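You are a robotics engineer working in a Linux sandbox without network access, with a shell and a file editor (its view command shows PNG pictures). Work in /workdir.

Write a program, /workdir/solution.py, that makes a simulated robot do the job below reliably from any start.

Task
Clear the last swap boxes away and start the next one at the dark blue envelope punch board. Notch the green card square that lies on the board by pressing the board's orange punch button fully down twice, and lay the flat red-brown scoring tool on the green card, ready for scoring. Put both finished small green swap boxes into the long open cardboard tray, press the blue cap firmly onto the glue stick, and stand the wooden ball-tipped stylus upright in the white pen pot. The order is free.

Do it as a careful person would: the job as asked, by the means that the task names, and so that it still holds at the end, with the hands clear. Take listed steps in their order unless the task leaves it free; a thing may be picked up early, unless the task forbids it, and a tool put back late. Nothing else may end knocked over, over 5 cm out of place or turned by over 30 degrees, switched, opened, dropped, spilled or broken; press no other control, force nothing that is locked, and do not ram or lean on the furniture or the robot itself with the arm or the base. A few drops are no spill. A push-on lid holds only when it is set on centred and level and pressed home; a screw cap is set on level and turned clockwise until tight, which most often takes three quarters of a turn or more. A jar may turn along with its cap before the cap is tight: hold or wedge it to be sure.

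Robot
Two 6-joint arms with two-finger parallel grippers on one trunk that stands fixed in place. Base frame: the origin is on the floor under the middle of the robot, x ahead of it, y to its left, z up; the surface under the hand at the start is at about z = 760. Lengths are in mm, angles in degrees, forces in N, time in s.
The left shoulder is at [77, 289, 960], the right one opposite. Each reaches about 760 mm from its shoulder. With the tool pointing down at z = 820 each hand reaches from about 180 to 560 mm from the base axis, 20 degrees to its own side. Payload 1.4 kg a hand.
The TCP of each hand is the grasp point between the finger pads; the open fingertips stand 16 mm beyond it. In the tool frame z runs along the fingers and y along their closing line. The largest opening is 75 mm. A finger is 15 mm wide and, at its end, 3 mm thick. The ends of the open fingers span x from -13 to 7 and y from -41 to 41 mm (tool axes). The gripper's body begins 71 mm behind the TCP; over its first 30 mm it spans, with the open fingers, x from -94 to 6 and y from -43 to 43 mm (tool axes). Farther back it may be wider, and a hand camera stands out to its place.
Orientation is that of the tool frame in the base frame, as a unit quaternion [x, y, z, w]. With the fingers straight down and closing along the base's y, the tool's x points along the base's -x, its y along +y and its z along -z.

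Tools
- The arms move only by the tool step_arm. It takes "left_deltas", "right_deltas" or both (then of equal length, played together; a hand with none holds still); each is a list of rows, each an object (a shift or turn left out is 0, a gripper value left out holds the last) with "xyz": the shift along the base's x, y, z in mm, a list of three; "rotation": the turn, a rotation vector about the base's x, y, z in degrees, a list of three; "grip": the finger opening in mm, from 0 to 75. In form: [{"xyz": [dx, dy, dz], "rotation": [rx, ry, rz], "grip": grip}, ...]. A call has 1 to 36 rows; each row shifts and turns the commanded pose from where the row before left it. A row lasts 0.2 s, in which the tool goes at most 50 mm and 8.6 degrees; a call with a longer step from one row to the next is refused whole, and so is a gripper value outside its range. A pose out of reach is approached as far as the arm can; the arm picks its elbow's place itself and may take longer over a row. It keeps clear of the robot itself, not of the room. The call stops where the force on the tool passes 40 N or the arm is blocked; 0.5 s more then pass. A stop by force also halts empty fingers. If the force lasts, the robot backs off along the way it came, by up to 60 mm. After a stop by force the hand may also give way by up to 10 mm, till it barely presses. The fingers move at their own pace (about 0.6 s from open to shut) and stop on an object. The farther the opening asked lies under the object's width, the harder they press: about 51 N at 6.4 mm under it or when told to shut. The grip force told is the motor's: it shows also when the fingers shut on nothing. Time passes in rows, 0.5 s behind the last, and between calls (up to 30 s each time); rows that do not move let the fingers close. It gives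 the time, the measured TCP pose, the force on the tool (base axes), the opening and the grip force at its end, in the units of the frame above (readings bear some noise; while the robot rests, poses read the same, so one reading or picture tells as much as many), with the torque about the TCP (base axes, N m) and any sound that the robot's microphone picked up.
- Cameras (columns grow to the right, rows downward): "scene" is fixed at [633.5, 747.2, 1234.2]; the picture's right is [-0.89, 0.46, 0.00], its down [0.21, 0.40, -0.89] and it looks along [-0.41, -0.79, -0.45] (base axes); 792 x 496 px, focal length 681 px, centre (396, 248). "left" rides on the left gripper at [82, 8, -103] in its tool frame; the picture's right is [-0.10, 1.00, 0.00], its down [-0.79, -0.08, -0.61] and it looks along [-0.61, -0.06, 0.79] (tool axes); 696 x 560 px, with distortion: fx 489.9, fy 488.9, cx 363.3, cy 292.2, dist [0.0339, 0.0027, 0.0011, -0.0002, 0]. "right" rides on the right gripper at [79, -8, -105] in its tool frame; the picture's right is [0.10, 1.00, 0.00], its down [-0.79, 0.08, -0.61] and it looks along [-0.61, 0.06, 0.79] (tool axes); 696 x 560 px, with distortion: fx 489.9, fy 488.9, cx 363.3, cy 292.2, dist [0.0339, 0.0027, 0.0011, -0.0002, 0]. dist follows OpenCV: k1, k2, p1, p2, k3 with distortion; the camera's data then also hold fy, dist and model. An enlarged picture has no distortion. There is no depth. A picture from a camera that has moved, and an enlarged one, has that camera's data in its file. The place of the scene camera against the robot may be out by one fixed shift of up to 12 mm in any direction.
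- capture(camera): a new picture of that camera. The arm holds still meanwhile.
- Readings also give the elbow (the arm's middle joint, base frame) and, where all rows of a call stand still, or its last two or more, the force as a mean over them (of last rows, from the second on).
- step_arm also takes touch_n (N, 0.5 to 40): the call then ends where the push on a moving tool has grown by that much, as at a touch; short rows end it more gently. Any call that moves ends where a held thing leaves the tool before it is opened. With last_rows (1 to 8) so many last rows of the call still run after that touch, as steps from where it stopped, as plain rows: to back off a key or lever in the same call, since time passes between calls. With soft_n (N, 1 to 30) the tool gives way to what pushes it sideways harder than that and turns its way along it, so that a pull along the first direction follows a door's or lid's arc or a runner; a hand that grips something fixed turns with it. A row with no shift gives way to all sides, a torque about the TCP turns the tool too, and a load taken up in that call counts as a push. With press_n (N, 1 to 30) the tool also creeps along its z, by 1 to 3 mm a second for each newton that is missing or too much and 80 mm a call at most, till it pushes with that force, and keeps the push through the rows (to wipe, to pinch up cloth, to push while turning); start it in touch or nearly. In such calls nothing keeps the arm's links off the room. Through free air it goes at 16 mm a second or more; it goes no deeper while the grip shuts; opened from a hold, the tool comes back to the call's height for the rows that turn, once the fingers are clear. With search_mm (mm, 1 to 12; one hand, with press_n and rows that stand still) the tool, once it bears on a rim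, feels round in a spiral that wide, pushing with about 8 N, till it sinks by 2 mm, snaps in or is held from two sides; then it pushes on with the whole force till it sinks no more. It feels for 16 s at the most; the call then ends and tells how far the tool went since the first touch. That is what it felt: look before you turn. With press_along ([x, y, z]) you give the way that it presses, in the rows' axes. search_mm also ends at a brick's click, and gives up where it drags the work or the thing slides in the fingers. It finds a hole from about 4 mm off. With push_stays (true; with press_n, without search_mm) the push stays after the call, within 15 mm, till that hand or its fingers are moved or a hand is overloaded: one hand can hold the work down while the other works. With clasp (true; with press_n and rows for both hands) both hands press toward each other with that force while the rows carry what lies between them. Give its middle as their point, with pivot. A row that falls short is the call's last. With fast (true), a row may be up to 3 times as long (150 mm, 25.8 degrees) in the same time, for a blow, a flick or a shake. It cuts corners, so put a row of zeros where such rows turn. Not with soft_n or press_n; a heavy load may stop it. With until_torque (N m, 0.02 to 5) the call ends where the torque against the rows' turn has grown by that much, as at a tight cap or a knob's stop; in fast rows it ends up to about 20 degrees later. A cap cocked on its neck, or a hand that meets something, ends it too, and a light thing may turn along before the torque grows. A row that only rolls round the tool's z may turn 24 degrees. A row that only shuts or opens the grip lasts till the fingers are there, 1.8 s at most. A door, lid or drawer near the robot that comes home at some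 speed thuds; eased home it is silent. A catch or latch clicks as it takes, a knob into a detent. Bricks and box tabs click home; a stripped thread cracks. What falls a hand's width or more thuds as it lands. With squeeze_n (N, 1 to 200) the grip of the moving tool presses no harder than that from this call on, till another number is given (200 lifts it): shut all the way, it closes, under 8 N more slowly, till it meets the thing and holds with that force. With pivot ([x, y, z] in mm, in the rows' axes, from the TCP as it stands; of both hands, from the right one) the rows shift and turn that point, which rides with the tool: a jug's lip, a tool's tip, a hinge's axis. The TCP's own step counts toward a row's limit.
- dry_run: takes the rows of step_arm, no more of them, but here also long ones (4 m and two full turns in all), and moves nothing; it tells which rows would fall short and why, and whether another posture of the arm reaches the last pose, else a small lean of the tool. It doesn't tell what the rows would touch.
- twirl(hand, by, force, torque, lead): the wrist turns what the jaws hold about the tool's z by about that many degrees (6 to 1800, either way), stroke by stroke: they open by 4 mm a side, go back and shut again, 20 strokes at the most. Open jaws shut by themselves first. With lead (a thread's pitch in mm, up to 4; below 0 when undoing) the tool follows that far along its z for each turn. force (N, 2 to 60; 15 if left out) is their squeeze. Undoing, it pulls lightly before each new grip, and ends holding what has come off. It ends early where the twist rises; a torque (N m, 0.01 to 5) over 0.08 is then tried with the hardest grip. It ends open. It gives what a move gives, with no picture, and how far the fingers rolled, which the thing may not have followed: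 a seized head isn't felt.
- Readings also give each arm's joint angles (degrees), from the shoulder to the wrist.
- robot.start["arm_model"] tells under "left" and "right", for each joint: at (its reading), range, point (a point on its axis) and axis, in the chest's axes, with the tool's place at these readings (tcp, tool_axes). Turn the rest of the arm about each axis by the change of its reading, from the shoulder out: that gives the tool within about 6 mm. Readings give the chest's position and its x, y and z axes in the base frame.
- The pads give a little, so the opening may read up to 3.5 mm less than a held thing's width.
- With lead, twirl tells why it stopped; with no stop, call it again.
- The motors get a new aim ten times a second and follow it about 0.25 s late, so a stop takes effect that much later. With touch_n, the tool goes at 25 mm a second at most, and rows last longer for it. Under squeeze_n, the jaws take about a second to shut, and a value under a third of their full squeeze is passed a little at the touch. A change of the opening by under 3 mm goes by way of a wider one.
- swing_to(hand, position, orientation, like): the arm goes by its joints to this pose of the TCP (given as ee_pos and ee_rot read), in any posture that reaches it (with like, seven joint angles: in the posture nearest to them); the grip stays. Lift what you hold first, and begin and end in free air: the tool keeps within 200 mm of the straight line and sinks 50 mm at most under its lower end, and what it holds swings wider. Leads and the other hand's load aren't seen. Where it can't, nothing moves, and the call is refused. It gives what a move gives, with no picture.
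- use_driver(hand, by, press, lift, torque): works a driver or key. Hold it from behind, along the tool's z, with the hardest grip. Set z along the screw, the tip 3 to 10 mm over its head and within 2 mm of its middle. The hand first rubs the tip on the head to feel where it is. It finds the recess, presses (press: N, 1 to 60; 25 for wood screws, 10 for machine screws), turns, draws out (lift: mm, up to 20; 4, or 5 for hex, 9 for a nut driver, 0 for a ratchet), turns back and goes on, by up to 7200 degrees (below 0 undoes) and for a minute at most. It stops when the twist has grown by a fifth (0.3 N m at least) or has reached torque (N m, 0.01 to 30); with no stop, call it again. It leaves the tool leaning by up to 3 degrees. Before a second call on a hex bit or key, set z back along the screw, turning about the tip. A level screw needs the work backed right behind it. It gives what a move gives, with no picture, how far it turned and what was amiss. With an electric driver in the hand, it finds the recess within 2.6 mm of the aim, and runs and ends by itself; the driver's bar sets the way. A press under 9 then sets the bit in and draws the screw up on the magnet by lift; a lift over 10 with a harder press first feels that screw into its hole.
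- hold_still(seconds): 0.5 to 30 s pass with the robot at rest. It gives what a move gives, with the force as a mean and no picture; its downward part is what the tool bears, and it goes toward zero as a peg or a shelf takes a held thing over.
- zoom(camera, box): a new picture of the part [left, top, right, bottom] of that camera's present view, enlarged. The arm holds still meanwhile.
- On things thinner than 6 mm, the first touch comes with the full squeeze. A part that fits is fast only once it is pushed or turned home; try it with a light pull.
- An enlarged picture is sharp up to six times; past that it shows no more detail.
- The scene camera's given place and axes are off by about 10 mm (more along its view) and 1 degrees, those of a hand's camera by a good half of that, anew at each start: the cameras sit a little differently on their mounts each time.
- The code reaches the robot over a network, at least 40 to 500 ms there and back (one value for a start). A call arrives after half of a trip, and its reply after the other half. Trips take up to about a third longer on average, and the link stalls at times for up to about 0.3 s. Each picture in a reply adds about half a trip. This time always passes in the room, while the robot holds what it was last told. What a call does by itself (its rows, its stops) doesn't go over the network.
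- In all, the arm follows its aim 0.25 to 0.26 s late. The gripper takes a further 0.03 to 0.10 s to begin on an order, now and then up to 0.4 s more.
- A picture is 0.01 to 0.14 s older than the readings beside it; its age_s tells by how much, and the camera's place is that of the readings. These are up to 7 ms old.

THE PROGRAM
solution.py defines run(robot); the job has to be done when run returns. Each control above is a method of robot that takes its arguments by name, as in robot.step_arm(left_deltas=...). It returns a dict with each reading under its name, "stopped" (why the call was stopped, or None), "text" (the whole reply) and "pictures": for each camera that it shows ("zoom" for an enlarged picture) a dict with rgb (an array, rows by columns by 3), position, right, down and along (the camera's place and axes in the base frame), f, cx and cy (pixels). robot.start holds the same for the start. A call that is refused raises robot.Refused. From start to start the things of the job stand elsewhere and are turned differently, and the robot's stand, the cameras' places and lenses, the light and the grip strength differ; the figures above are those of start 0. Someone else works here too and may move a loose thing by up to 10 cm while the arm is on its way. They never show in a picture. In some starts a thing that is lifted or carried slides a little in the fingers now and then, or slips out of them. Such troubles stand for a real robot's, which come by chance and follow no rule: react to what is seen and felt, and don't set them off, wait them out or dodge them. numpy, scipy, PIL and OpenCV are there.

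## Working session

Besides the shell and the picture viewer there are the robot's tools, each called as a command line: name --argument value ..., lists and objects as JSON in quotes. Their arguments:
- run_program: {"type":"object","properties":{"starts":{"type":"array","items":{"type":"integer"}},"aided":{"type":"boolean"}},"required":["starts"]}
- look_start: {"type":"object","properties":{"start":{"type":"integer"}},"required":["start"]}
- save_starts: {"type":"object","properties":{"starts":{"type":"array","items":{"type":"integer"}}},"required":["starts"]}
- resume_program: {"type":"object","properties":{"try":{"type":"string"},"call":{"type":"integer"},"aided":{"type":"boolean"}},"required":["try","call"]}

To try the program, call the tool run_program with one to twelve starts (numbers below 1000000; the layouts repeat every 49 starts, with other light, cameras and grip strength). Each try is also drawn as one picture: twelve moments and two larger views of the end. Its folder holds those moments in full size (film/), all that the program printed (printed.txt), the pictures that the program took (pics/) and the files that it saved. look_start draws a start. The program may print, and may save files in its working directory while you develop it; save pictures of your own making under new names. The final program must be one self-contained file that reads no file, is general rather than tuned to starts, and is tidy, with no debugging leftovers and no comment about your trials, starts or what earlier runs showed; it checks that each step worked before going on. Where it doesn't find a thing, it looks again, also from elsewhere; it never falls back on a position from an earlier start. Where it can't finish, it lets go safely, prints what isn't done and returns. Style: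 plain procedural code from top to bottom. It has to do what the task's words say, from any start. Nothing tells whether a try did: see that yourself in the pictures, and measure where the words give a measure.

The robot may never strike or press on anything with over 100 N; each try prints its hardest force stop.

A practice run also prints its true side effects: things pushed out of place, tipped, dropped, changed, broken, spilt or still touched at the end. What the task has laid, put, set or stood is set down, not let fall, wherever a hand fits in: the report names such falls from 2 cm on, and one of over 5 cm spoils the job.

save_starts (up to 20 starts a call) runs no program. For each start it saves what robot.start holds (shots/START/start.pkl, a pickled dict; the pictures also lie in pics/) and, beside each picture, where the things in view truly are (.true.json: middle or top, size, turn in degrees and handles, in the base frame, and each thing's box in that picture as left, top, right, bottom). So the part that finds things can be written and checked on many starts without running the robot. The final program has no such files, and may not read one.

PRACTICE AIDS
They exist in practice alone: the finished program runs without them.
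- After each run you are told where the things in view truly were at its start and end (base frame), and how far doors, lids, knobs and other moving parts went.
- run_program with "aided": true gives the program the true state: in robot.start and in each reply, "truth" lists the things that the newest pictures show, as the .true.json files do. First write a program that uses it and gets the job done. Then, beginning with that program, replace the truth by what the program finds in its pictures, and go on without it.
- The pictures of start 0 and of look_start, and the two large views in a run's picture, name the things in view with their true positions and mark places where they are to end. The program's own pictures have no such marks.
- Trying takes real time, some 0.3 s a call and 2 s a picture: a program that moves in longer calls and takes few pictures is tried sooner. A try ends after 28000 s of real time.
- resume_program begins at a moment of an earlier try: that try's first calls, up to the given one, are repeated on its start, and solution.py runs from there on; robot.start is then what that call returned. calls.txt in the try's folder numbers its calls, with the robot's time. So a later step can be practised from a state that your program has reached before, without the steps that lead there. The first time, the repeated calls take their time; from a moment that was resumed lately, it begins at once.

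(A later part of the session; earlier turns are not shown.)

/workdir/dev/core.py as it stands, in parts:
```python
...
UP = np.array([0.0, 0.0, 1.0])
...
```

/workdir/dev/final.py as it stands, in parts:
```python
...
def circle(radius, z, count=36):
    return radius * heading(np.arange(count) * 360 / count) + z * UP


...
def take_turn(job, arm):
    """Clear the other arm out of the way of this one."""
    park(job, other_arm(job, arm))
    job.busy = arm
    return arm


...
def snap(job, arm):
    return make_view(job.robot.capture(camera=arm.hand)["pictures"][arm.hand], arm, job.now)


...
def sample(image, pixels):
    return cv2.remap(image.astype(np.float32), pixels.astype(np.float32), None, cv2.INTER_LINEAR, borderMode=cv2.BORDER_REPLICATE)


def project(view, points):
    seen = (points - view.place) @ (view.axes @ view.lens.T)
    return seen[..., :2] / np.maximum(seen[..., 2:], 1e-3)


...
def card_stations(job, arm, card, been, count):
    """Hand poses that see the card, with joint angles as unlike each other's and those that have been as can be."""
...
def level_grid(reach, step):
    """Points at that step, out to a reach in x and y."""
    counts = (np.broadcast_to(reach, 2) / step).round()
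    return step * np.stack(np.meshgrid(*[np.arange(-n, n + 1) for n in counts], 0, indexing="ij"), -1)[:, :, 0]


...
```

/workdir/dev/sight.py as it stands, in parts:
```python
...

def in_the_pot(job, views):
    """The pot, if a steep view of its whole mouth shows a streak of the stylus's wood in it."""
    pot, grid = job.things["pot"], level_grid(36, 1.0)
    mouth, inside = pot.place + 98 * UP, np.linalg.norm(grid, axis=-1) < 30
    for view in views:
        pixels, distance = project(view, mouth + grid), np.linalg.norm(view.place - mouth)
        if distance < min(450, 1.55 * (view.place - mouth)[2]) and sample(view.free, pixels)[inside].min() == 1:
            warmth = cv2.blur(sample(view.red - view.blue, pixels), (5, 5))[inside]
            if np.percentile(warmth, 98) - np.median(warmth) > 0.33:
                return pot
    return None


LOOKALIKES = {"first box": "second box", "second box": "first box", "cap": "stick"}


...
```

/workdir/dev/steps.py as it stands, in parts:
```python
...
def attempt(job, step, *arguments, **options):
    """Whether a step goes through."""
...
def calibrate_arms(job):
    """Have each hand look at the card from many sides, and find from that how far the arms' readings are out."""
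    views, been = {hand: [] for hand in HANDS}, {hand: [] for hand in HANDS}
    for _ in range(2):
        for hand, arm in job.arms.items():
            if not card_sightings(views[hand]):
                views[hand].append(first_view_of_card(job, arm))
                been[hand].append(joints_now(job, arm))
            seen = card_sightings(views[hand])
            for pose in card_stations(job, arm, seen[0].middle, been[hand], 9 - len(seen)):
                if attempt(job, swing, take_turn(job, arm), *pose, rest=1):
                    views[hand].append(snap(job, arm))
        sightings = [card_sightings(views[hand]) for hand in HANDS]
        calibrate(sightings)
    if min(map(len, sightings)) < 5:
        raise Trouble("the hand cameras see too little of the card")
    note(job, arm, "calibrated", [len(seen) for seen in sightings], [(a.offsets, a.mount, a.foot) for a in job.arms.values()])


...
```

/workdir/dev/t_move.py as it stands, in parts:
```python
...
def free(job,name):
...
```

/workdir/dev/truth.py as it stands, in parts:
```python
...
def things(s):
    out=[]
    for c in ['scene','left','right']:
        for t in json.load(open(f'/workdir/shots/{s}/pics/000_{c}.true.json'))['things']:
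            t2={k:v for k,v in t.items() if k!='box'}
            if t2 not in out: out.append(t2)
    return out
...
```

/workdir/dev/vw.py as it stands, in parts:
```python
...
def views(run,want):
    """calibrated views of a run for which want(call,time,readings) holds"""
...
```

run_program --starts '[8,33,36,16,60,66]'

```text
start 8: the program ran to its end; ended at 673 s after 359 calls; force stops 0; side effects: none; picture: runs/046_start8/film.png
truly, at the start (base frame, mm): orange punch button middle [399.0, 50.0, 787.0], slid to -0.0 (shut 0.0, open 8.0); swap box middle [549.0, 215.0, 773.0], turned -90.0 degrees; cardboard tray top [329.0, 349.0, 764.0], turned 133.0 degrees; swap box middle [549.0, 125.0, 773.0], turned -90.0 degrees; glue stick middle [549.0, 15.0, 804.0], turned -90.0 degrees; scoring tool middle [250.0, -213.0, 763.0], turned -100.0 degrees; card square middle [335.0, 50.0, 768.0]; ball stylus middle [427.0, -299.0, 764.0], turned 144.0 degrees; pen pot top [351.0, -176.0, 764.0], turned -1.0 degrees; envelope punch board middle [341.0, 49.0, 771.0], turned -90.0 degrees; pen pot middle [351.0, -176.0, 809.0], turned -1.0 degrees; cardboard tray middle [329.0, 349.0, 774.0], turned 133.0 degrees; circle punch lever middle [547.0, -276.0, 802.0], turned to -0.0 degrees (shut 0.0, open 7.0); glue stick cap middle [550.0, -70.0, 778.0], turned -90.0 degrees; circle punch middle [553.0, -275.0, 775.0], turned -86.0 degrees; heart punch lever middle [554.0, -385.0, 803.0], turned to -0.0 degrees (shut 0.0, open 7.0)
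truly, at the end (base frame, mm): orange punch button middle [400.0, 50.0, 787.0], slid to -0.0 (shut 0.0, open 8.0); swap box middle [361.0, 316.0, 773.0], turned -99.0 degrees; cardboard tray top [330.0, 349.0, 764.0], turned 133.0 degrees; swap box middle [300.0, 381.0, 773.0], turned -118.0 degrees; glue stick middle [548.0, 14.0, 804.0], turned -90.0 degrees; scoring tool middle [331.0, 49.0, 771.0], turned -77.0 degrees; card square middle [335.0, 49.0, 768.0]; ball stylus middle [366.0, -198.0, 817.0], turned 94.0 degrees; pen pot top [352.0, -178.0, 764.0], turned -1.0 degrees; cardboard tray middle [330.0, 349.0, 774.0], turned 133.0 degrees; kitchen scale tare button middle [518.0, 629.0, 779.0], slid to -0.0 (shut 0.0, open 2.0); flower embosser lever middle [563.0, -501.0, 808.0], turned to -0.0 degrees (shut 0.0, open 7.0); pen pot middle [352.0, -178.0, 809.0], turned -1.0 degrees; heart punch lever middle [554.0, -385.0, 803.0], turned to -0.0 degrees (shut 0.0, open 7.0); flower embosser middle [563.0, -501.0, 775.0], turned -88.0 degrees
truly, parts that move: orange punch button slides from 0 (shut) to 8 (open) mm: -0 at the start, -0 to 8 on the way, -0 at the end; circle punch lever turns from 0 (shut) to 7 (open) degrees: -0 at the start, -0 to -0 on the way, -0 at the end; heart punch lever turns from 0 (shut) to 7 (open) degrees: -0 at the start, -0 to -0 on the way, -0 at the end; flower embosser lever turns from 0 (shut) to 7 (open) degrees: -0 at the start, -0 to -0 on the way, -0 at the end; kitchen scale tare button slides from 0 (shut) to 2 (open) mm: -0 at the start, -0 to -0 on the way, -0 at the end; green ink pad lid turns from 0 (shut) to 180 (open) degrees: -0 at the start, -0 to -0 on the way, -0 at the end
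cal [337.1  49.4  -0.5 104.2] 0.8102800092167752 [9, 9]
cal [337.2  49.3  -0.5 104.3] 0.824298095907943 [9, 9]

start 33: the program ran to its end; ended at 548 s after 315 calls; force stops 0; side effects: none; picture: runs/046_start33/film.png
truly, at the start (base frame, mm): orange punch button middle [399.0, 50.0, 787.0], slid to -0.0 (shut 0.0, open 8.0); swap box middle [549.0, 215.0, 773.0], turned -90.0 degrees; cardboard tray top [300.0, 334.0, 764.0], turned -108.0 degrees; swap box middle [549.0, 125.0, 773.0], turned -90.0 degrees; glue stick middle [549.0, 15.0, 804.0], turned -90.0 degrees; scoring tool middle [250.0, -218.0, 763.0], turned -151.0 degrees; card square middle [335.0, 50.0, 768.0]; ball stylus middle [435.0, -223.0, 764.0], turned -7.0 degrees; pen pot top [407.0, -152.0, 764.0], turned 8.0 degrees; pen pot middle [407.0, -152.0, 809.0], turned 8.0 degrees; envelope punch board middle [341.0, 49.0, 771.0], turned -90.0 degrees; cardboard tray middle [300.0, 334.0, 774.0], turned -108.0 degrees; glue stick cap middle [550.0, -70.0, 778.0], turned -90.0 degrees; circle punch lever middle [547.0, -276.0, 802.0], turned to -0.0 degrees (shut 0.0, open 7.0); circle punch middle [553.0, -275.0, 775.0], turned -86.0 degrees; heart punch lever middle [554.0, -385.0, 803.0], turned to -0.0 degrees (shut 0.0, open 7.0)
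truly, at the end (base frame, mm): orange punch button middle [400.0, 50.0, 787.0], slid to -0.0 (shut 0.0, open 8.0); swap box middle [314.0, 375.0, 773.0], turned -48.0 degrees; cardboard tray top [301.0, 334.0, 764.0], turned -108.0 degrees; swap box middle [287.0, 292.0, 773.0], turned -49.0 degrees; glue stick middle [548.0, 13.0, 804.0], turned -90.0 degrees; scoring tool middle [326.0, 48.0, 771.0], turned -92.0 degrees; card square middle [330.0, 50.0, 768.0]; ball stylus middle [428.0, -171.0, 818.0], turned 147.0 degrees; pen pot top [410.0, -151.0, 764.0], turned 13.0 degrees; cardboard tray middle [301.0, 334.0, 774.0], turned -108.0 degrees; kitchen scale tare button middle [518.0, 629.0, 779.0], slid to -0.0 (shut 0.0, open 2.0); flower embosser lever middle [563.0, -501.0, 808.0], turned to -0.0 degrees (shut 0.0, open 7.0); chipboard tag middle [525.0, -630.0, 761.0], turned -87.0 degrees; heart punch lever middle [554.0, -385.0, 803.0], turned to -0.0 degrees (shut 0.0, open 7.0); flower embosser middle [563.0, -501.0, 775.0], turned -88.0 degrees
truly, parts that move: orange punch button slides from 0 (shut) to 8 (open) mm: -0 at the start, -0 to 8 on the way, -0 at the end; circle punch lever turns from 0 (shut) to 7 (open) degrees: -0 at the start, -0 to -0 on the way, -0 at the end; heart punch lever turns from 0 (shut) to 7 (open) degrees: -0 at the start, -0 to -0 on the way, -0 at the end; flower embosser lever turns from 0 (shut) to 7 (open) degrees: -0 at the start, -0 to -0 on the way, -0 at the end; kitchen scale tare button slides from 0 (shut) to 2 (open) mm: -0 at the start, -0 to -0 on the way, -0 at the end
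cal [338.   49.3  -0.  104.5] 0.7094613236544622 [9, 9]
cal [338.1  49.3  -0.  104.5] 0.7065539317524155 [9, 9]

start 36: the program ran to its end; ended at 791 s after 372 calls; force stops 0; side effects: none; picture: runs/046_start36/film.png
truly, at the start (base frame, mm): orange punch button middle [399.0, 0.0, 787.0], slid to -0.0 (shut 0.0, open 8.0); swap box middle [549.0, 165.0, 773.0], turned -90.0 degrees; cardboard tray top [298.0, 281.0, 764.0], turned 138.0 degrees; swap box middle [549.0, 75.0, 773.0], turned -90.0 degrees; glue stick middle [549.0, -35.0, 804.0], turned -90.0 degrees; scoring tool middle [277.0, -253.0, 763.0], turned 127.0 degrees; card square middle [335.0, 0.0, 768.0]; ball stylus middle [444.0, -418.0, 764.0], turned 133.0 degrees; pen pot top [440.0, -195.0, 764.0], turned -90.0 degrees; pen pot middle [440.0, -195.0, 809.0], turned -90.0 degrees; envelope punch board middle [341.0, -1.0, 771.0], turned -90.0 degrees; cardboard tray middle [298.0, 281.0, 774.0], turned 138.0 degrees; circle punch lever middle [547.0, -326.0, 802.0], turned to -0.0 degrees (shut 0.0, open 7.0); glue stick cap middle [550.0, -120.0, 778.0], turned -90.0 degrees; circle punch middle [553.0, -325.0, 775.0], turned -86.0 degrees; heart punch lever middle [554.0, -435.0, 803.0], turned to -0.0 degrees (shut 0.0, open 7.0)
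truly, at the end (base frame, mm): orange punch button middle [400.0, 0.0, 787.0], slid to -0.0 (shut 0.0, open 8.0); swap box middle [332.0, 252.0, 773.0], turned -103.0 degrees; cardboard tray top [298.0, 281.0, 764.0], turned 138.0 degrees; swap box middle [265.0, 312.0, 773.0], turned -152.0 degrees; glue stick middle [549.0, -36.0, 804.0], turned -90.0 degrees; scoring tool middle [330.0, 0.0, 771.0], turned -102.0 degrees; card square middle [335.0, 0.0, 768.0]; ball stylus middle [455.0, -218.0, 817.0], turned 93.0 degrees; pen pot top [441.0, -197.0, 764.0], turned -90.0 degrees; cardboard tray middle [298.0, 281.0, 774.0], turned 138.0 degrees; flower embosser lever middle [563.0, -551.0, 808.0], turned to -0.0 degrees (shut 0.0, open 7.0); heart punch lever middle [554.0, -435.0, 803.0], turned to -0.0 degrees (shut 0.0, open 7.0); chipboard tag middle [525.0, -680.0, 761.0], turned -87.0 degrees; heart punch middle [558.0, -435.0, 775.0], turned -95.0 degrees; flower embosser middle [563.0, -551.0, 775.0], turned -88.0 degrees; circle punch lever middle [547.0, -326.0, 802.0], turned to -0.0 degrees (shut 0.0, open 7.0)
truly, parts that move: orange punch button slides from 0 (shut) to 8 (open) mm: -0 at the start, -0 to 8 on the way, -0 at the end; circle punch lever turns from 0 (shut) to 7 (open) degrees: -0 at the start, -0 to -0 on the way, -0 at the end; heart punch lever turns from 0 (shut) to 7 (open) degrees: -0 at the start, -0 to -0 on the way, -0 at the end; flower embosser lever turns from 0 (shut) to 7 (open) degrees: -0 at the start, -0 to -0 on the way, -0 at the end; kitchen scale tare button slides from 0 (shut) to 2 (open) mm: -0 at the start, -0 to -0 on the way, -0 at the end
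cal [332.7  -1.6  -0.3 104.5] 0.7242587664725548 [9, 9]
calibrate arms: the hand has no room to look
cal [333.   -1.   -0.2 104.6] 0.7384884227735491 [9, 9]
cal [333.   -1.   -0.2 104.6] 0.7355435046258646 [9, 9]

start 16: the program ran to its end; ended at 476 s after 269 calls; force stops 0; side effects: none; picture: runs/046_start16/film.png
truly, at the start (base frame, mm): orange punch button middle [449.0, 50.0, 787.0], slid to -0.0 (shut 0.0, open 8.0); swap box middle [599.0, 215.0, 773.0], turned -90.0 degrees; cardboard tray top [361.0, 386.0, 764.0], turned 117.0 degrees; swap box middle [599.0, 125.0, 773.0], turned -90.0 degrees; glue stick middle [599.0, 15.0, 804.0], turned -90.0 degrees; scoring tool middle [365.0, -226.0, 763.0], turned -19.0 degrees; card square middle [385.0, 50.0, 768.0]; ball stylus middle [483.0, -306.0, 764.0], turned 120.0 degrees; pen pot top [490.0, -145.0, 764.0], turned -90.0 degrees; pen pot middle [490.0, -145.0, 809.0], turned -90.0 degrees; envelope punch board middle [391.0, 49.0, 771.0], turned -90.0 degrees; cardboard tray middle [361.0, 386.0, 774.0], turned 117.0 degrees; circle punch lever middle [597.0, -276.0, 802.0], turned to -0.0 degrees (shut 0.0, open 7.0); glue stick cap middle [600.0, -70.0, 778.0], turned -90.0 degrees; circle punch middle [603.0, -275.0, 775.0], turned -86.0 degrees; heart punch lever middle [604.0, -385.0, 803.0], turned to -0.0 degrees (shut 0.0, open 7.0)
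truly, at the end (base frame, mm): orange punch button middle [450.0, 50.0, 787.0], slid to -0.0 (shut 0.0, open 8.0); swap box middle [382.0, 348.0, 773.0], turned -103.0 degrees; cardboard tray top [361.0, 386.0, 764.0], turned 117.0 degrees; swap box middle [342.0, 426.0, 773.0], turned -22.0 degrees; glue stick middle [599.0, 15.0, 804.0], turned -90.0 degrees; scoring tool middle [382.0, 51.0, 771.0], turned 57.0 degrees; card square middle [385.0, 50.0, 768.0]; ball stylus middle [512.0, -136.0, 817.0], turned 21.0 degrees; pen pot top [490.0, -145.0, 764.0], turned -90.0 degrees; cardboard tray middle [361.0, 386.0, 774.0], turned 117.0 degrees
truly, parts that move: orange punch button slides from 0 (shut) to 8 (open) mm: -0 at the start, -0 to 8 on the way, -0 at the end; circle punch lever turns from 0 (shut) to 7 (open) degrees: -0 at the start, -0 to -0 on the way, -0 at the end; heart punch lever turns from 0 (shut) to 7 (open) degrees: -0 at the start, -0 to -0 on the way, -0 at the end; green ink pad lid turns from 0 (shut) to 180 (open) degrees: -0 at the start, -0 to -0 on the way, -0 at the end; flower embosser lever turns from 0 (shut) to 7 (open) degrees: -0 at the start, -0 to -0 on the way, -0 at the end; kitchen scale tare button slides from 0 (shut) to 2 (open) mm: -0 at the start, -0 to -0 on the way, -0 at the end
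cal [386.   49.8  -0.  104.4] 0.6130917672188185 [9, 9]
cal [386.1  49.7  -0.  104.4] 0.6111269977801942 [9, 9]

start 60: the program ran to its end; ended at 588 s after 292 calls; force stops 0; side effects: none; picture: runs/046_start60/film.png
truly, at the start (base frame, mm): orange punch button middle [349.0, 50.0, 787.0], slid to -0.0 (shut 0.0, open 8.0); swap box middle [499.0, 215.0, 773.0], turned -90.0 degrees; cardboard tray top [293.0, 332.0, 764.0], turned -121.0 degrees; swap box middle [499.0, 125.0, 773.0], turned -90.0 degrees; glue stick middle [499.0, 15.0, 804.0], turned -90.0 degrees; scoring tool middle [271.0, -174.0, 763.0], turned -112.0 degrees; card square middle [285.0, 50.0, 768.0]; ball stylus middle [224.0, -261.0, 764.0], turned 165.0 degrees; envelope punch board middle [291.0, 49.0, 771.0], turned -90.0 degrees; pen pot middle [390.0, -145.0, 809.0], turned -90.0 degrees; cardboard tray middle [293.0, 332.0, 774.0], turned -121.0 degrees; glue stick cap middle [500.0, -70.0, 778.0], turned -90.0 degrees; circle punch lever middle [497.0, -276.0, 802.0], turned to -0.0 degrees (shut 0.0, open 7.0); card square middle [504.0, 386.0, 763.0]; circle punch middle [503.0, -275.0, 775.0], turned -86.0 degrees; grid paper pad middle [599.0, 35.0, 762.0], turned -86.0 degrees
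truly, at the end (base frame, mm): orange punch button middle [350.0, 50.0, 787.0], slid to -0.0 (shut 0.0, open 8.0); swap box middle [266.0, 298.0, 773.0], turned -71.0 degrees; cardboard tray top [292.0, 336.0, 764.0], turned -121.0 degrees; swap box middle [311.0, 373.0, 773.0], turned 40.0 degrees; glue stick middle [499.0, 14.0, 804.0], turned -90.0 degrees; scoring tool middle [278.0, 46.0, 771.0], turned -124.0 degrees; card square middle [285.0, 50.0, 768.0]; ball stylus middle [418.0, -132.0, 817.0], turned -143.0 degrees; cardboard tray middle [292.0, 336.0, 774.0], turned -121.0 degrees; kitchen scale tare button middle [468.0, 629.0, 779.0], slid to -0.0 (shut 0.0, open 2.0); flower embosser lever middle [513.0, -501.0, 808.0], turned to -0.0 degrees (shut 0.0, open 7.0); chipboard tag middle [475.0, -630.0, 761.0], turned -87.0 degrees; heart punch lever middle [504.0, -385.0, 803.0], turned to -0.0 degrees (shut 0.0, open 7.0); flower embosser middle [513.0, -501.0, 775.0], turned -88.0 degrees; card square middle [504.0, 386.0, 763.0]; heart punch middle [508.0, -385.0, 775.0], turned -95.0 degrees
truly, parts that move: orange punch button slides from 0 (shut) to 8 (open) mm: -0 at the start, -0 to 8 on the way, -0 at the end; circle punch lever turns from 0 (shut) to 7 (open) degrees: -0 at the start, -0 to -0 on the way, -0 at the end; flower embosser lever turns from 0 (shut) to 7 (open) degrees: -0 at the start, -0 to -0 on the way, -0 at the end; heart punch lever turns from 0 (shut) to 7 (open) degrees: -0 at the start, -0 to -0 on the way, -0 at the end; kitchen scale tare button slides from 0 (shut) to 2 (open) mm: -0 at the start, -0 to -0 on the way, -0 at the end; green ink pad lid turns from 0 (shut) to 180 (open) degrees: -0 at the start,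 -0 to -0 on the way, -0 at the end
cal [283.7  51.   -0.1 104.4] 0.7751365265980988 [9, 9]
cal [283.8  51.   -0.1 104.4] 0.7749607209585513 [9, 9]

start 66: the program ran to its end; ended at 1017 s after 446 calls; force stops 1, the hardest at 40 N; side effects: none; picture: runs/046_start66/film.png
truly, at the start (base frame, mm): orange punch button middle [349.0, 50.0, 787.0], slid to -0.0 (shut 0.0, open 8.0); swap box middle [499.0, 215.0, 773.0], turned -90.0 degrees; cardboard tray top [315.0, 321.0, 764.0], turned 105.0 degrees; swap box middle [499.0, 125.0, 773.0], turned -90.0 degrees; glue stick middle [499.0, 15.0, 804.0], turned -90.0 degrees; scoring tool middle [286.0, -170.0, 763.0], turned 59.0 degrees; card square middle [285.0, 50.0, 768.0]; ball stylus middle [384.0, -250.0, 764.0], turned 31.0 degrees; pen pot top [390.0, -145.0, 764.0], turned -90.0 degrees; pen pot middle [390.0, -145.0, 809.0], turned -90.0 degrees; cardboard tray middle [315.0, 321.0, 774.0], turned 105.0 degrees; envelope punch board middle [291.0, 49.0, 771.0], turned -90.0 degrees; glue stick cap middle [500.0, -70.0, 778.0], turned -90.0 degrees; circle punch lever middle [497.0, -276.0, 802.0], turned to -0.0 degrees (shut 0.0, open 7.0); circle punch middle [504.0, -275.0, 775.0], turned -86.0 degrees; card square middle [504.0, 386.0, 763.0]
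truly, at the end (base frame, mm): swap box middle [328.0, 276.0, 773.0], turned -154.0 degrees; swap box middle [305.0, 364.0, 773.0], turned -4.0 degrees; glue stick middle [500.0, 14.0, 804.0], turned -89.0 degrees; cardboard tray middle [320.0, 323.0, 774.0], turned 105.0 degrees; kitchen scale tare button middle [468.0, 629.0, 779.0], slid to -0.0 (shut 0.0, open 2.0); flower embosser lever middle [513.0, -501.0, 808.0], turned to -0.0 degrees (shut 0.0, open 7.0); heart punch lever middle [504.0, -384.0, 803.0], turned to -0.0 degrees (shut 0.0, open 7.0); flower embosser middle [514.0, -501.0, 775.0], turned -88.0 degrees; card square middle [504.0, 386.0, 763.0]; circle punch lever middle [497.0, -276.0, 802.0], turned to -0.0 degrees (shut 0.0, open 7.0)
truly, parts that move: orange punch button slides from 0 (shut) to 8 (open) mm: -0 at the start, -0 to 8 on the way, -0 at the end; circle punch lever turns from 0 (shut) to 7 (open) degrees: -0 at the start, -0 to -0 on the way, -0 at the end; heart punch lever turns from 0 (shut) to 7 (open) degrees: -0 at the start, -0 to -0 on the way, -0 at the end; flower embosser lever turns from 0 (shut) to 7 (open) degrees: -0 at the start, -0 to -0 on the way, -0 at the end; kitchen scale tare button slides from 0 (shut) to 2 (open) mm: -0 at the start, -0 to -0 on the way, -0 at the end; green ink pad lid turns from 0 (shut) to 180 (open) degrees: -0 at the start, -0 to -0 on the way, -0 at the end; red ink pad lid turns from 0 (shut) to 180 (open) degrees: -0 at the start, -0 to -0 on the way, -0 at the end
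cal [285.5  49.   -0.1 104.3] 0.6713872069012575 [9, 9]
cal [285.5  49.   -0.1 104.3] 0.6707846072171467 [9, 9]
move thing: the fingers missed the tool
Not done: the stylus is not in the pen pot
```

```bash
cd /workdir && cat dev/o.sh; grep -v "^   \s*\(card\|button\|tray\|first\|second\|stick\|cap\)" runs/046_start66/out.txt | cut -c1-190 | awk '$1>380 || $1 !~ /^[0-9]+$/' | head -120
```

```text
#!/bin/bash
# o.sh RUN pattern : compact log
grep -v "^      " /workdir/runs/$1/out.txt | sed 's/ F \[[^]]*\]//; s/  */ /g; s/\[ /[/g' | grep -i -E "${2:-.}" | cut -c1-${3:-170}
      pot [ 390.5 -146.5  760. ] 0 0.48 
      tool [ 286. -172.  760.] 59 0.89 
      stylus [ 387. -251.  760.] 30 0.86 300 [363.7 389.  989.6] F [4.7 1.4 2.4] o 75.1 
382 l press 4 [0.2 0.2 0.7] [494.4  21.3 849.9] F [-1.1  0.4  3.1] o 24.4 
384 l press 8 [-0.8  0.4 -0.7] [493.3  21.5 848.5] F [-1.2  0.8  7.1] o 24.4 
386 l press 12 [-1.4  1.4 -2.8] [492.7  22.5 846.4] F [-1.2  0.1 10.8] o 24.4  heard: snap
388 l eased [-0.4  0.2 -0.2] [493.7  21.3 849. ] F [-3.8  3.   1.1] o 24.4 
399 l sighted cap [501.5  13.3 824. ] [ 3.  -4.   0.1] 10 0.72 [ 409.6   82.6 1012.6] F [ 1.5 -1.3 -1.4] o 74.2 
414 r sighted stylus [ 388. -251.  760.] [1. 0. 0.] 0 0.87 [ 341.3 -275.   838. ] F [ 0.1 -0.1  1.5] o 22.7 
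429 r at stylus -0.9593599478483839 [ 356.1 -270.3  777.2] F [-0.5 -1.3  7.7] o 22.7 
433 r shut stylus [-38.2   0.   18.1   0.   12.    0.    0.   23.   -1.8] [ 356.2 -270.8  777.6] F [ 2.9 -0.   2.6] o 7.3 
439 r sighted card [286.   49.5 768.7] [1. 0. 0.] -1 0.81 [ 323.2  -81.8 1008.3] F [-2.9 -3.2 -0.5] o 7.3 
451 r down 0.15777546601952963 [-37.2   0.   18.1   0.   12.    0.    0.   23.    0. ] [294.7 106.3 786.2] F [-0.5 -3.   2.8] o 7.3 
452 r eased [295.2 106.8 787.2] F [ 2.1  5.4 -1. ] o 7.3 
460 r sighted stylus [279.  139.7 768. ] [ 1.5  0.  -1.4] 2 0.95 [ 237.9   51.1 1001.1] F [-1.1 -2.4 -4.1] o 74.7 
476 l sighted stylus [276.5 141.2 768. ] [-2.5  1.5  0. ] -176 0.46 [305.8  94.1 847.2] F [-2.3  3.5  0.2] o 22.3 
480 l sighted stylus [278.5 134.7 768. ] [ 2.  -6.5  0. ] 176 0.93 [ 235.8  181.3 1013.5] F [ 2.4 -1.9  1.5] o 74.9 
485 l sighted stylus [278.5 136.2 768. ] [0.  1.5 0. ] 0 0.94 [ 221.1  139.5 1012.1] F [-1.4  2.1 -2.4] o 74.9 
504 l at stylus -0.15424785410880304 [296.  105.5 786.4] F [-2.1  3.5  5.5] o 22.6 
508 l shut stylus [-35.5   0.   18.6 180.  -18.    0.    0.   23.   -0. ] [295.3 106.3 786.9] F [ 1.1 -1.2  3. ] o 7.4 
513 l sighted pot [ 392.  -147.5  760. ] [ 1.5 -1.   0. ] 0 0.35 [ 244.1  -94.7 1016.3] F [ 0.8  0.1 -2.2] o 7.4 
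528 l down -2.194473602745461 [-34.2   0.   19.1 180.  -18.    0.    0.   23.    0. ] [ 400.7 -160.8  850.8] F [-0.2 -0.2  3.2] o 7.4 
529 l eased [ 400.9 -160.7  851.5] F [-0.5  1.1  0.5] o 7.4 
537 l sighted stylus [ 392.  -147.5  760. ] [0. 0. 0.] 0 0.35 [ 315.4  -35.3 1035.4] F [ 0.1  0.3 -2.5] o 75.1 
544 l sighted tool [ 287.5 -170.5  760. ] [1.5 1.5 0. ] 1 0.83 [ 286.3 -154.4  839.4] F [ 2.3 -5.8  0.6] o 35.8 
562 l at tool -0.5502801666671076 [ 286.4 -169.3  778.6] F [-0.8  1.3  4.4] o 34.8 
572 l shut tool [  0.3   1.   19.2 180.   15.    5.    0.   34.   -0. ] [ 284.  -166.2  777.1] F [0.  0.1 3.6] o 5.1 
572 l TROUBLE move_thing ['tool'] the fingers missed the tool [ 284.  -166.2  777.1] F [0.  0.1 3.6] o 5.1 
576 l sighted tool [ 279.  -169.5  760. ] [-8.5  1.   0. ] -10 0.89 [ 289.5 -152.4  833.5] F [ 1.8 -6.6 -0.1] o 34.1 
581 l sighted tool [ 278. -169.  760.] [-1.   0.5  0. ] 0 0.85 [243.2 -74.4 994. ] F [-1.4  2.7 -2.5] o 74.7 
595 r sighted tool [ 279.  -169.5  760. ] [ 1.  -0.5  0. ] 0 0.93 [ 249.7 -201.   842.9] F [2.2 0.3 0.7] o 35.9 
609 r at tool -0.507740339334191 [ 258.9 -193.8  777.4] F [ 0.8 -1.7  6.4] o 34.3 
612 r shut tool [-32.2   0.   18.    0.   10.    0.    0.   34.   -3.4] [ 257.8 -193.6  777.6] F [1.3 0.3 3. ] o 15.3 
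617 r sighted card [289.5  51.5 768.7] [3.5 2.  0. ] 3 0.83 [ 333.   -92.6 1003.1] F [ 0.1 -0.5  0.3] o 15.3 
628 r down -1.5687185219785533 [-31.9   0.   18.    0.   10.    0.    0.   34.    0. ] [267.9  25.8 787.6] F [-0.6  0.4  1.6] o 15.3 
630 r eased [267.2  25.5 788. ] F [ 3.   4.8 -0.3] o 15.3 
637 r sighted tool [286.6  52.3 768. ] [ 1.5  0.5 -2. ] -1 0.89 [ 233.1  -36.2 1003.3] F [-0.3  0.9 -1.6] o 75.1 
706 r survey 
      pot [ 391.  -150.5  760. ] 0 0.47 
      tool [286.  52. 768.] 55 0.79 309 [ 379.8 -155.6  985. ] F [-1.4 -0.8 -0.5] o 75.1 
777 r survey 
      pot [ 391.5 -150.5  760. ] 0 0.48 
      tool [285.5  51.  768. ] 56 0.80 306 [ 382.5 -157.3  988.8] F [-1.7 -0.5 -0.3] o 75.1 
854 r survey 
      pot [ 391. -151.  760.] 0 0.44 
      tool [285.5  51.  768. ] 56 0.79 284 [ 385.6 -163.6  986.3] F [-0.9 -0.7 -1.2] o 75.1 
936 r survey 
      pot [ 391. -151.  760.] 0 0.41 
      tool [286.   51.5 768. ] 55 0.73 
      stylus [ 391. -151.  760.] 0 0.41 304 [ 379.3 -149.7  988.1] F [-5.4 -1.2 -1.9] o 75.1 
1012 r survey 
      pot [ 391.5 -150.5  760. ] 0 0.48 
      tool [286.5  52.  768. ] 56 0.80 288 [ 379.1 -157.2  988.8] F [-3.5 -1.3 -1.1] o 75.1 
```

View /workdir/runs/046_start66/film.png

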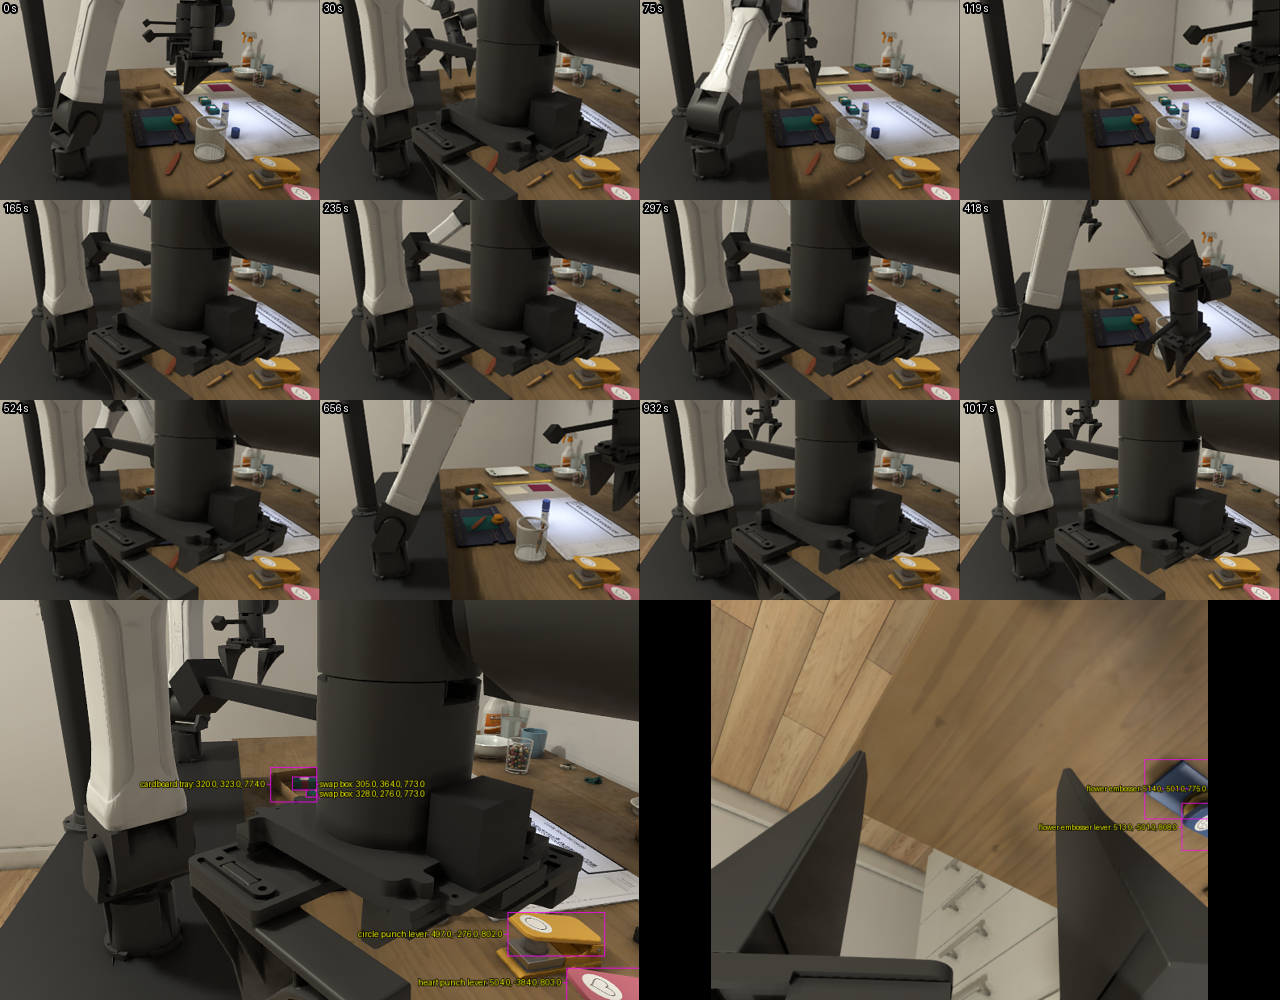

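```bash
cd /workdir && cat dev/vw.py; cat dev/pics.py; grep -n "capture" runs/046_start66/calls.txt | awk '{print $1,$2,$3,$4}' | tail -68 | awk 'NR%13==0 || NR<4'; grep -h "press 4[0-9]\|press 3[0-9]" runs/046_start66/out.txt | cut -c1-200
```

```text
import sys; sys.path.insert(0,'/workdir/dev')
from steps import *
import pickle
np.set_printoptions(precision=2,suppress=True,linewidth=200)
def views(run,want):
    """calibrated views of a run for which want(call,time,readings) holds"""
    run='/workdir/runs/'+run; L=pickle.load(open(run+'/log.pkl','rb')); st=L[0][2]; A=pickle.load(open(run+'/arms.pkl','rb'))[0]; V=[]; last=st
    for a in A.values(): a.slack=np.zeros(6); a.load=EMPTY
    for i,(n,k,r) in enumerate(L):
        if 'time' in r:
            for h in HANDS: A[h].slack=np.clip(A[h].slack+read_joints(r,h)-read_joints(last,h),-BACKLASH,BACKLASH)
            last=r
        if i and r['pictures'] and k['camera'] in HANDS and want(i,last['time'],last):
            v=make_view(list(r['pictures'].values())[0],A[k['camera']],last); v.call=i; v.time=last['time']; v.zoom=n=='zoom'; V.append(v)
    return V
def traits(views,look,thing,step=1.0):
    out=[]; rim=int(look.radius/step)+3; grid=thing.place+level_grid(rim*step,step)
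    for tone,form,probes in look.traits:
        sh=(probes[:,:3]@turn(thing.yaw*UP).T/step).round().astype(int); C={z:chart(views,tone,form,grid+z*UP,step) for z in set(probes[:,2])}
        out.append(np.mean([(C[p[2]][rim+s[0],rim+s[1]]*np.exp(-1j*form*np.radians(p[3]+thing.yaw))).real for p,s in zip(probes,sh)]))
    return np.array(out)
"""pics.py RUN t0 t1 out [scale]: montage of the pictures taken between two robot times"""
import sys,pickle,numpy as np,cv2
L=pickle.load(open(f'/workdir/runs/{sys.argv[1]}/log.pkl','rb')); a,b=map(float,sys.argv[2:4]); t=0; ims=[]; sc=float(sys.argv[5]) if len(sys.argv)>5 else 0.8
for i,(n,k,r) in enumerate(L):
    t=r.get('time',t)
    if a<=t<=b and i:
        for c,p in r['pictures'].items():
            im=cv2.resize(np.ascontiguousarray(p['rgb']),(int(696*sc),int(560*sc)),interpolation=cv2.INTER_AREA); cv2.putText(im,'%d t%.0f %s'%(i,t,c),(5,20),0,0.6,(255,255,0),2); ims.append(im)
cols=min(len(ims),3 if sc>0.6 else 4); ims+=[0*ims[0]]*(-len(ims)%cols)
cv2.imwrite('/workdir/view/'+sys.argv[4],np.vstack([np.hstack(ims[i:i+cols]) for i in range(0,len(ims),cols)])[...,::-1]); print(len(ims))
280:280 595.1 s capture
294:294 617.6 s capture
305:305 637.1 s capture
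326:326 677.4 s capture
354:354 747.5 s capture
382:382 819.3 s capture
410:410 898.8 s capture
438:438 977.0 s capture
182 l press 32 [344.1  54.3 805. ] F [-6.2  5.4 27.6] o 0.0 
184 l press 36 [342.9  55.1 801.2] F [-5.3  4.1 30.5] o 0.0 
187 l press 39 [343.2  55.4 799.4] F [-6.4  5.8 33.4] o 0.0 
188 l press 42 [347.4  51.5 807.4] F [-2.5  3.1  6.5] o 0.1 stopped in row 3 (left hand): the force on the tool passed its limit a heard: click
```

```bash
cd /workdir && cat > dev/t_pot.py <<'EOF'
from vw import *
run=sys.argv[1]; pot=np.array([float(sys.argv[2]),float(sys.argv[3]),760.]); t0=float(sys.argv[4])
mouth=pot+98*UP
def near(i,t,r):
    return t>t0
V=views(run,near); ims=[]
grid=level_grid(60,0.5); inside=np.linalg.norm(grid,axis=-1)<30
for v in V:
    px=project(v,mouth+grid); d=np.linalg.norm(v.place-mouth)
    if d<min(450,1.55*(v.place-mouth)[2]) and sample(v.free,px)[inside].mean()>0.5:
        w=cv2.blur(sample(v.red-v.blue,px),(9,9))[inside]
        im=sample(v.rgb,px).astype(np.uint8).copy(); cv2.circle(im,(120,120),60,(255,0,0),1)
        cv2.putText(im,'%d %.2f f%.2f d%.0f'%(v.time,np.percentile(w,98)-np.median(w),sample(v.free,px)[inside].mean(),d),(2,14),0,0.45,(255,255,0),1); ims.append(im)
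ims=ims[:15]; ims+=[0*ims[0]]*(-len(ims)%5)
cv2.imwrite('/workdir/view/pot.png',np.vstack([np.hstack(ims[i:i+5]) for i in range(0,len(ims),5)])[...,::-1])
EOF
cd dev && (ulimit -v 3000000; timeout 300 python t_pot.py 046_start66 391 -150.5 525)
```

```text
(no output)
```

View /workdir/view/pot.png

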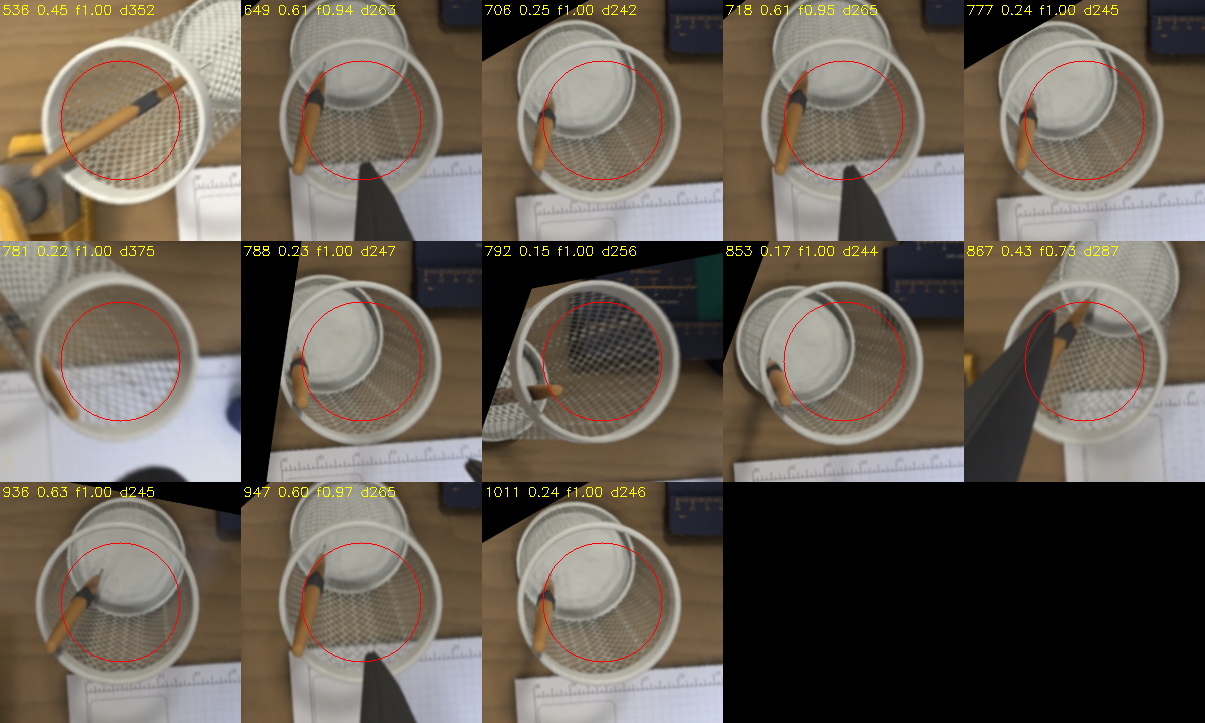

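```bash
cd /workdir && cat > dev/t_pot2.py <<'EOF'
from vw import *
import re
run=sys.argv[1]; text=open('/workdir/runs/'+run+'/out.txt').read()
pots=[np.array([float(a),float(b),760.]) for a,b in re.findall(r'\n      pot \[ *([-\d.]+) +([-\d.]+)',text)]
tdown=[float(l.split()[0]) for l in text.split('\n') if 'sighted pot' in l]
V=views(run,lambda i,t,r:t>60)
grid=level_grid(36,1.0); rad=np.linalg.norm(grid,axis=-1); out={0:[],1:[]}
for v in V:
    if v.zoom or tdown[0]-1<v.time<tdown[-1]+12: continue
    pos=v.time>tdown[-1]; mouth=pots[-1 if pos else 0]+98*UP
    px=project(v,mouth+grid); d=np.linalg.norm(v.place-mouth); free=cv2.blur(sample(v.free,px),(5,5))>0.99
    if d<min(450,1.55*(v.place-mouth)[2]) and free[rad<30].mean()>0.7:
        w=cv2.blur(sample(v.red-v.blue,px),(5,5))
        out[pos].append([np.percentile(w[free&(rad<r)],p)-np.median(w[free&(rad<r)]) for r,p in ((30,98),(33,98.5),(35,98.5))])
f=lambda a:' '.join('/'.join('%02.0f'%(100*x) for x in row) for row in a)
print(run,'NEG',f(sorted(out[0],key=lambda r:-r[1])[:3]),len(out[0]),' POS',f(out[1][:7]))
EOF
cd dev && for r in 036_start3 036_start5 036_start51 036_start80 043_start12 043_start26 043_start28 043_start35 043_start54 044_start76 044_start9 046_start8 046_start33 046_start36 046_start16 046_start60 046_start66; do (ulimit -v 3000000; timeout 300 python t_pot2.py $r 2>&1 | tail -1); done
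```

```text
036_start3 NEG 05/06/06 05/06/06 2  POS 55/55/55 57/58/58 56/56/57
036_start5 NEG 11/12/13 1  POS 52/53/54 52/54/54
036_start51 NEG 13/15/17 1  POS 72/73/73 54/61/61 71/72/72
036_start80 NEG 20/20/20 15/18/20 11/13/14 3  POS 48/49/49 81/81/80 59/63/63
043_start12 NEG 12/13/13 1  POS 53/55/54 60/61/60 55/57/57
043_start26 NEG 13/15/15 07/09/11 07/09/10 5  POS 55/56/56 56/57/57
043_start28 NEG 16/13/13 11/13/13 2  POS 59/59/58 61/61/60 61/61/60
043_start35 NEG 10/10/10 08/09/10 07/08/08 3  POS 46/46/47 53/65/63 25/57/57 50/57/58
043_start54 NEG 12/13/14 1  POS 60/61/61 59/60/60
044_start76 NEG 15/17/18 07/09/09 2  POS 54/54/55 65/66/66 54/55/55
044_start9 NEG 14/15/16 08/09/09 08/09/09 3  POS 64/65/65 64/65/64 54/62/62
046_start8 NEG 18/17/17 18/17/17 13/13/14 3  POS 44/44/45 60/61/61
046_start33 NEG 12/12/13 09/12/12 06/07/08 3  POS 45/46/46 65/65/64 60/64/63
046_start36 NEG 12/14/15 10/13/16 2  POS 48/78/78 60/61/62 48/77/77 61/62/63
046_start16 NEG 12/14/16 1  POS 55/56/56 59/61/60 57/58/58
046_start60 NEG 33/33/32 12/14/15 13/14/15 3  POS 55/56/56 58/60/60
046_start66 NEG 11/12/13 1  POS 45/46/47 60/64/64 24/51/55 60/63/63 22/50/54 24/19/40 22/31/47
```

```bash
cd /workdir && python - <<'EOF'
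s=open('dev/sight.py').read()
old=s[s.index('def in_the_pot'):s.index('LOOKALIKES =')]
new='''def in_the_pot(job, views):
    """The pot, if a steep view of most of its mouth shows a streak of the stylus's wood in it."""
    pot, grid = job.things["pot"], level_grid(38, 1.0)
    mouth, inside = pot.place + 98 * UP, np.linalg.norm(grid, axis=-1) < 35
    for view in views:
        pixels, distance = project(view, mouth + grid), np.linalg.norm(view.place - mouth)
        shown = inside & (cv2.blur(sample(view.free, pixels), (5, 5)) > 0.99)
        if distance < min(450, 1.55 * (view.place - mouth)[2]) and shown.sum() > 0.7 * inside.sum():
            warmth = cv2.blur(sample(view.red - view.blue, pixels), (5, 5))[shown]
            if np.percentile(warmth, 98.5) - np.median(warmth) > 0.38:
                return pot
    return None


'''
open('dev/sight.py','w').write(s.replace(old,new))
s=open('dev/steps.py').read()
old='''            for pose in card_stations(job, arm, seen[0].middle, been[hand], 9 - len(seen)):
                if attempt(job, swing, take_turn(job, arm), *pose, rest=1):
                    views[hand].append(snap(job, arm))
'''
new='''            if len(seen) < 9:
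                for pose in card_stations(job, take_turn(job, arm), seen[0].middle, been[hand], 9 - len(seen)):
                    if attempt(job, swing, arm, *pose, rest=1):
                        views[hand].append(snap(job, arm))
'''
assert old in s
open('dev/steps.py','w').write(s.replace(old,new))
EOF
for r in 8 33 36 16 60 66; do echo "== $r"; dev/o.sh 046_start$r "peck|NO|TROUBLE|shut|stopped" 130 | sed 's/\] \[[^]]*\] o/] o/'; done
```

```text
== 8
198 l shut first box [0. 4.4 21.5 270. 16. 0. 0. 70. -0. ] o 52.8 
240 l shut second box [0. 5.5 21.8 270. 24. 0. 0. 70. -0. ] o 53.0 
399 r shut cap [-5.2 -1.9 27.8 20. 33. 0. 0. 41.5 0. ] o 24.5 
417 r peck [-0.8 0.1 12.2] o 24.5 
468 r shut stylus [31.1 2.6 19.4 180. 6. 14. 0. 23. -3.9] o 6.6 
534 l shut stylus [-35.5 0. 18.6 180. -18. 0. 0. 23. -0. ] o 7.0 
592 r shut tool [-3. -1.1 17.5 180. 0. -5. 0. 34. -0. ] o 16.2 
== 33
185 l shut first box [0. 4.4 21.5 270. 16. 0. 0. 70. -0. ] o 52.7 
226 l shut second box [0. 5. 21.7 270. 20. 0. 0. 70. -0. ] o 52.7 
272 r shut cap [-5.4 1. 27.8 350. 33. 0. 0. 41.5 0. ] o 24.5 
291 r peck [0.5 0.4 11.3] o 24.5 
319 r sighted stylus NO [430.9 -230.9 838.5] o 23.0 
323 r sighted stylus NO [398.5 -240.2 975.4] o 74.9 
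356 r shut stylus [-39.3 -2.4 20.5 0. 18. 14. 0. 23. -2.7] o 7.1 
419 l shut stylus [-35.5 0. 18.6 180. -18. 0. 0. 23. -0. ] o 8.2 
465 r shut tool [-3. -0. 16.7 180. 0. 0. 0. 34. -0. ] o 16.3 
== 36
82 r TROUBLE calibrate_arms [] the hand has no room to look [262. 95.1 920.3] o 75.2 
327 l shut first box [0. 4.4 21.5 270. 16. 0. 0. 70. -0. ] o 53.1 
378 l shut second box [0. 5.5 21.8 270. 24. 0. 0. 70. -0. ] o 52.9 
433 r shut cap [-4.9 0.9 27.9 350. 27. 0. 0. 41.5 0. ] o 24.4 
458 r peck [-0.6 -0.2 6.5] o 24.4 
512 r shut stylus [33.3 -0. 18.6 180. 18. 0. 0. 23. -5.7] o 6.8 
553 l sighted stylus NO [350.6 126.2 846.4] o 22.8 
580 l shut stylus [-35.5 0. 18.6 180. -18. 0. 0. 23. -0. ] o 6.9 
612 l sighted stylus NO [340.6 -61.9 1012.1] o 74.7 
616 l sighted stylus NO [246.9 -151.9 982.4] o 74.7 
621 l sighted stylus NO [452.6 -1.2 982.4] o 74.7 
701 r shut tool [-3. -0. 16.7 180. 0. 0. 0. 34. -0. ] o 16.4 
== 16
192 l shut first box [0. 5.5 21.8 270. 24. 0. 0. 70. -0. ] o 52.8 
238 l shut second box [0. 6.5 21.8 270. 32. 0. 0. 70. -0. ] o 53.1 
284 r shut cap [-6.1 1.1 27.3 350. 42. 0. 0. 41.5 0. ] o 24.1 
303 r peck [0.5 0.9 12.7] o 24.1 
350 r shut stylus [29.5 0. 18.6 0. -18. 0. 14. 51. -3. ] o 5.3 
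394 r shut tool [-8.1 0. 17.4 0. 5. 0. 0. 34. -0. ] o 16.7 
== 60
214 l shut first box [2. -0. 19.7 180. 0. 0. 0. 52. -0. ] o 35.2 
260 l shut second box [0. 2. 19.7 270. 0. 0. 0. 70. -0. ] o 52.6 
372 l shut cap [-4.5 2.6 27.9 330. 30. 0. 0. 41.5 0. ] o 24.3 
394 l peck [0.4 -0.9 8.3] o 24.3 
426 r sighted stylus NO [275.3 -273.5 838.5] o 23.1 
438 r sighted stylus NO [260.3 -345.4 838. ] o 22.9 
459 r shut stylus [-35.5 0. 18.6 180. -18. 0. 0. 23. -0. ] o 7.1 
505 r shut tool [0.3 -0. 18.4 180. 15. 0. 0. 34. -0. ] o 16.4 
== 66
188 l press 42 [347.4 51.5 807.4] o 0.1 stopped in row 3 (left hand): the force on the tool passed its limit a heard: click
233 l shut first box [2.6 -0. 20.3 180. 4. 0. 0. 52. -0. ] o 35.2 
285 l shut second box [0. 2. 19.7 270. 0. 0. 0. 70. -0. ] o 52.9 
336 l shut cap [-4.5 2.6 27.9 330. 30. 0. 0. 41.5 0. ] o 24.4 
362 l peck [6.3 -4.7 16.9] o 24.4 
377 l peck [0.2 -0. 7.8] o 24.4 
433 r shut stylus [-38.2 0. 18.1 0. 12. 0. 0. 23. -1.8] o 7.3 
508 l shut stylus [-35.5 0. 18.6 180. -18. 0. 0. 23. -0. ] o 7.4 
572 l shut tool [0.3 1. 19.2 180. 15. 5. 0. 34. -0. ] o 5.1 
572 l TROUBLE move_thing ['tool'] the fingers missed the tool [284. -166.2 777.1] o 5.1 
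612 r shut tool [-32.2 0. 18. 0. 10. 0. 0. 34. -3.4] o 15.3 
```

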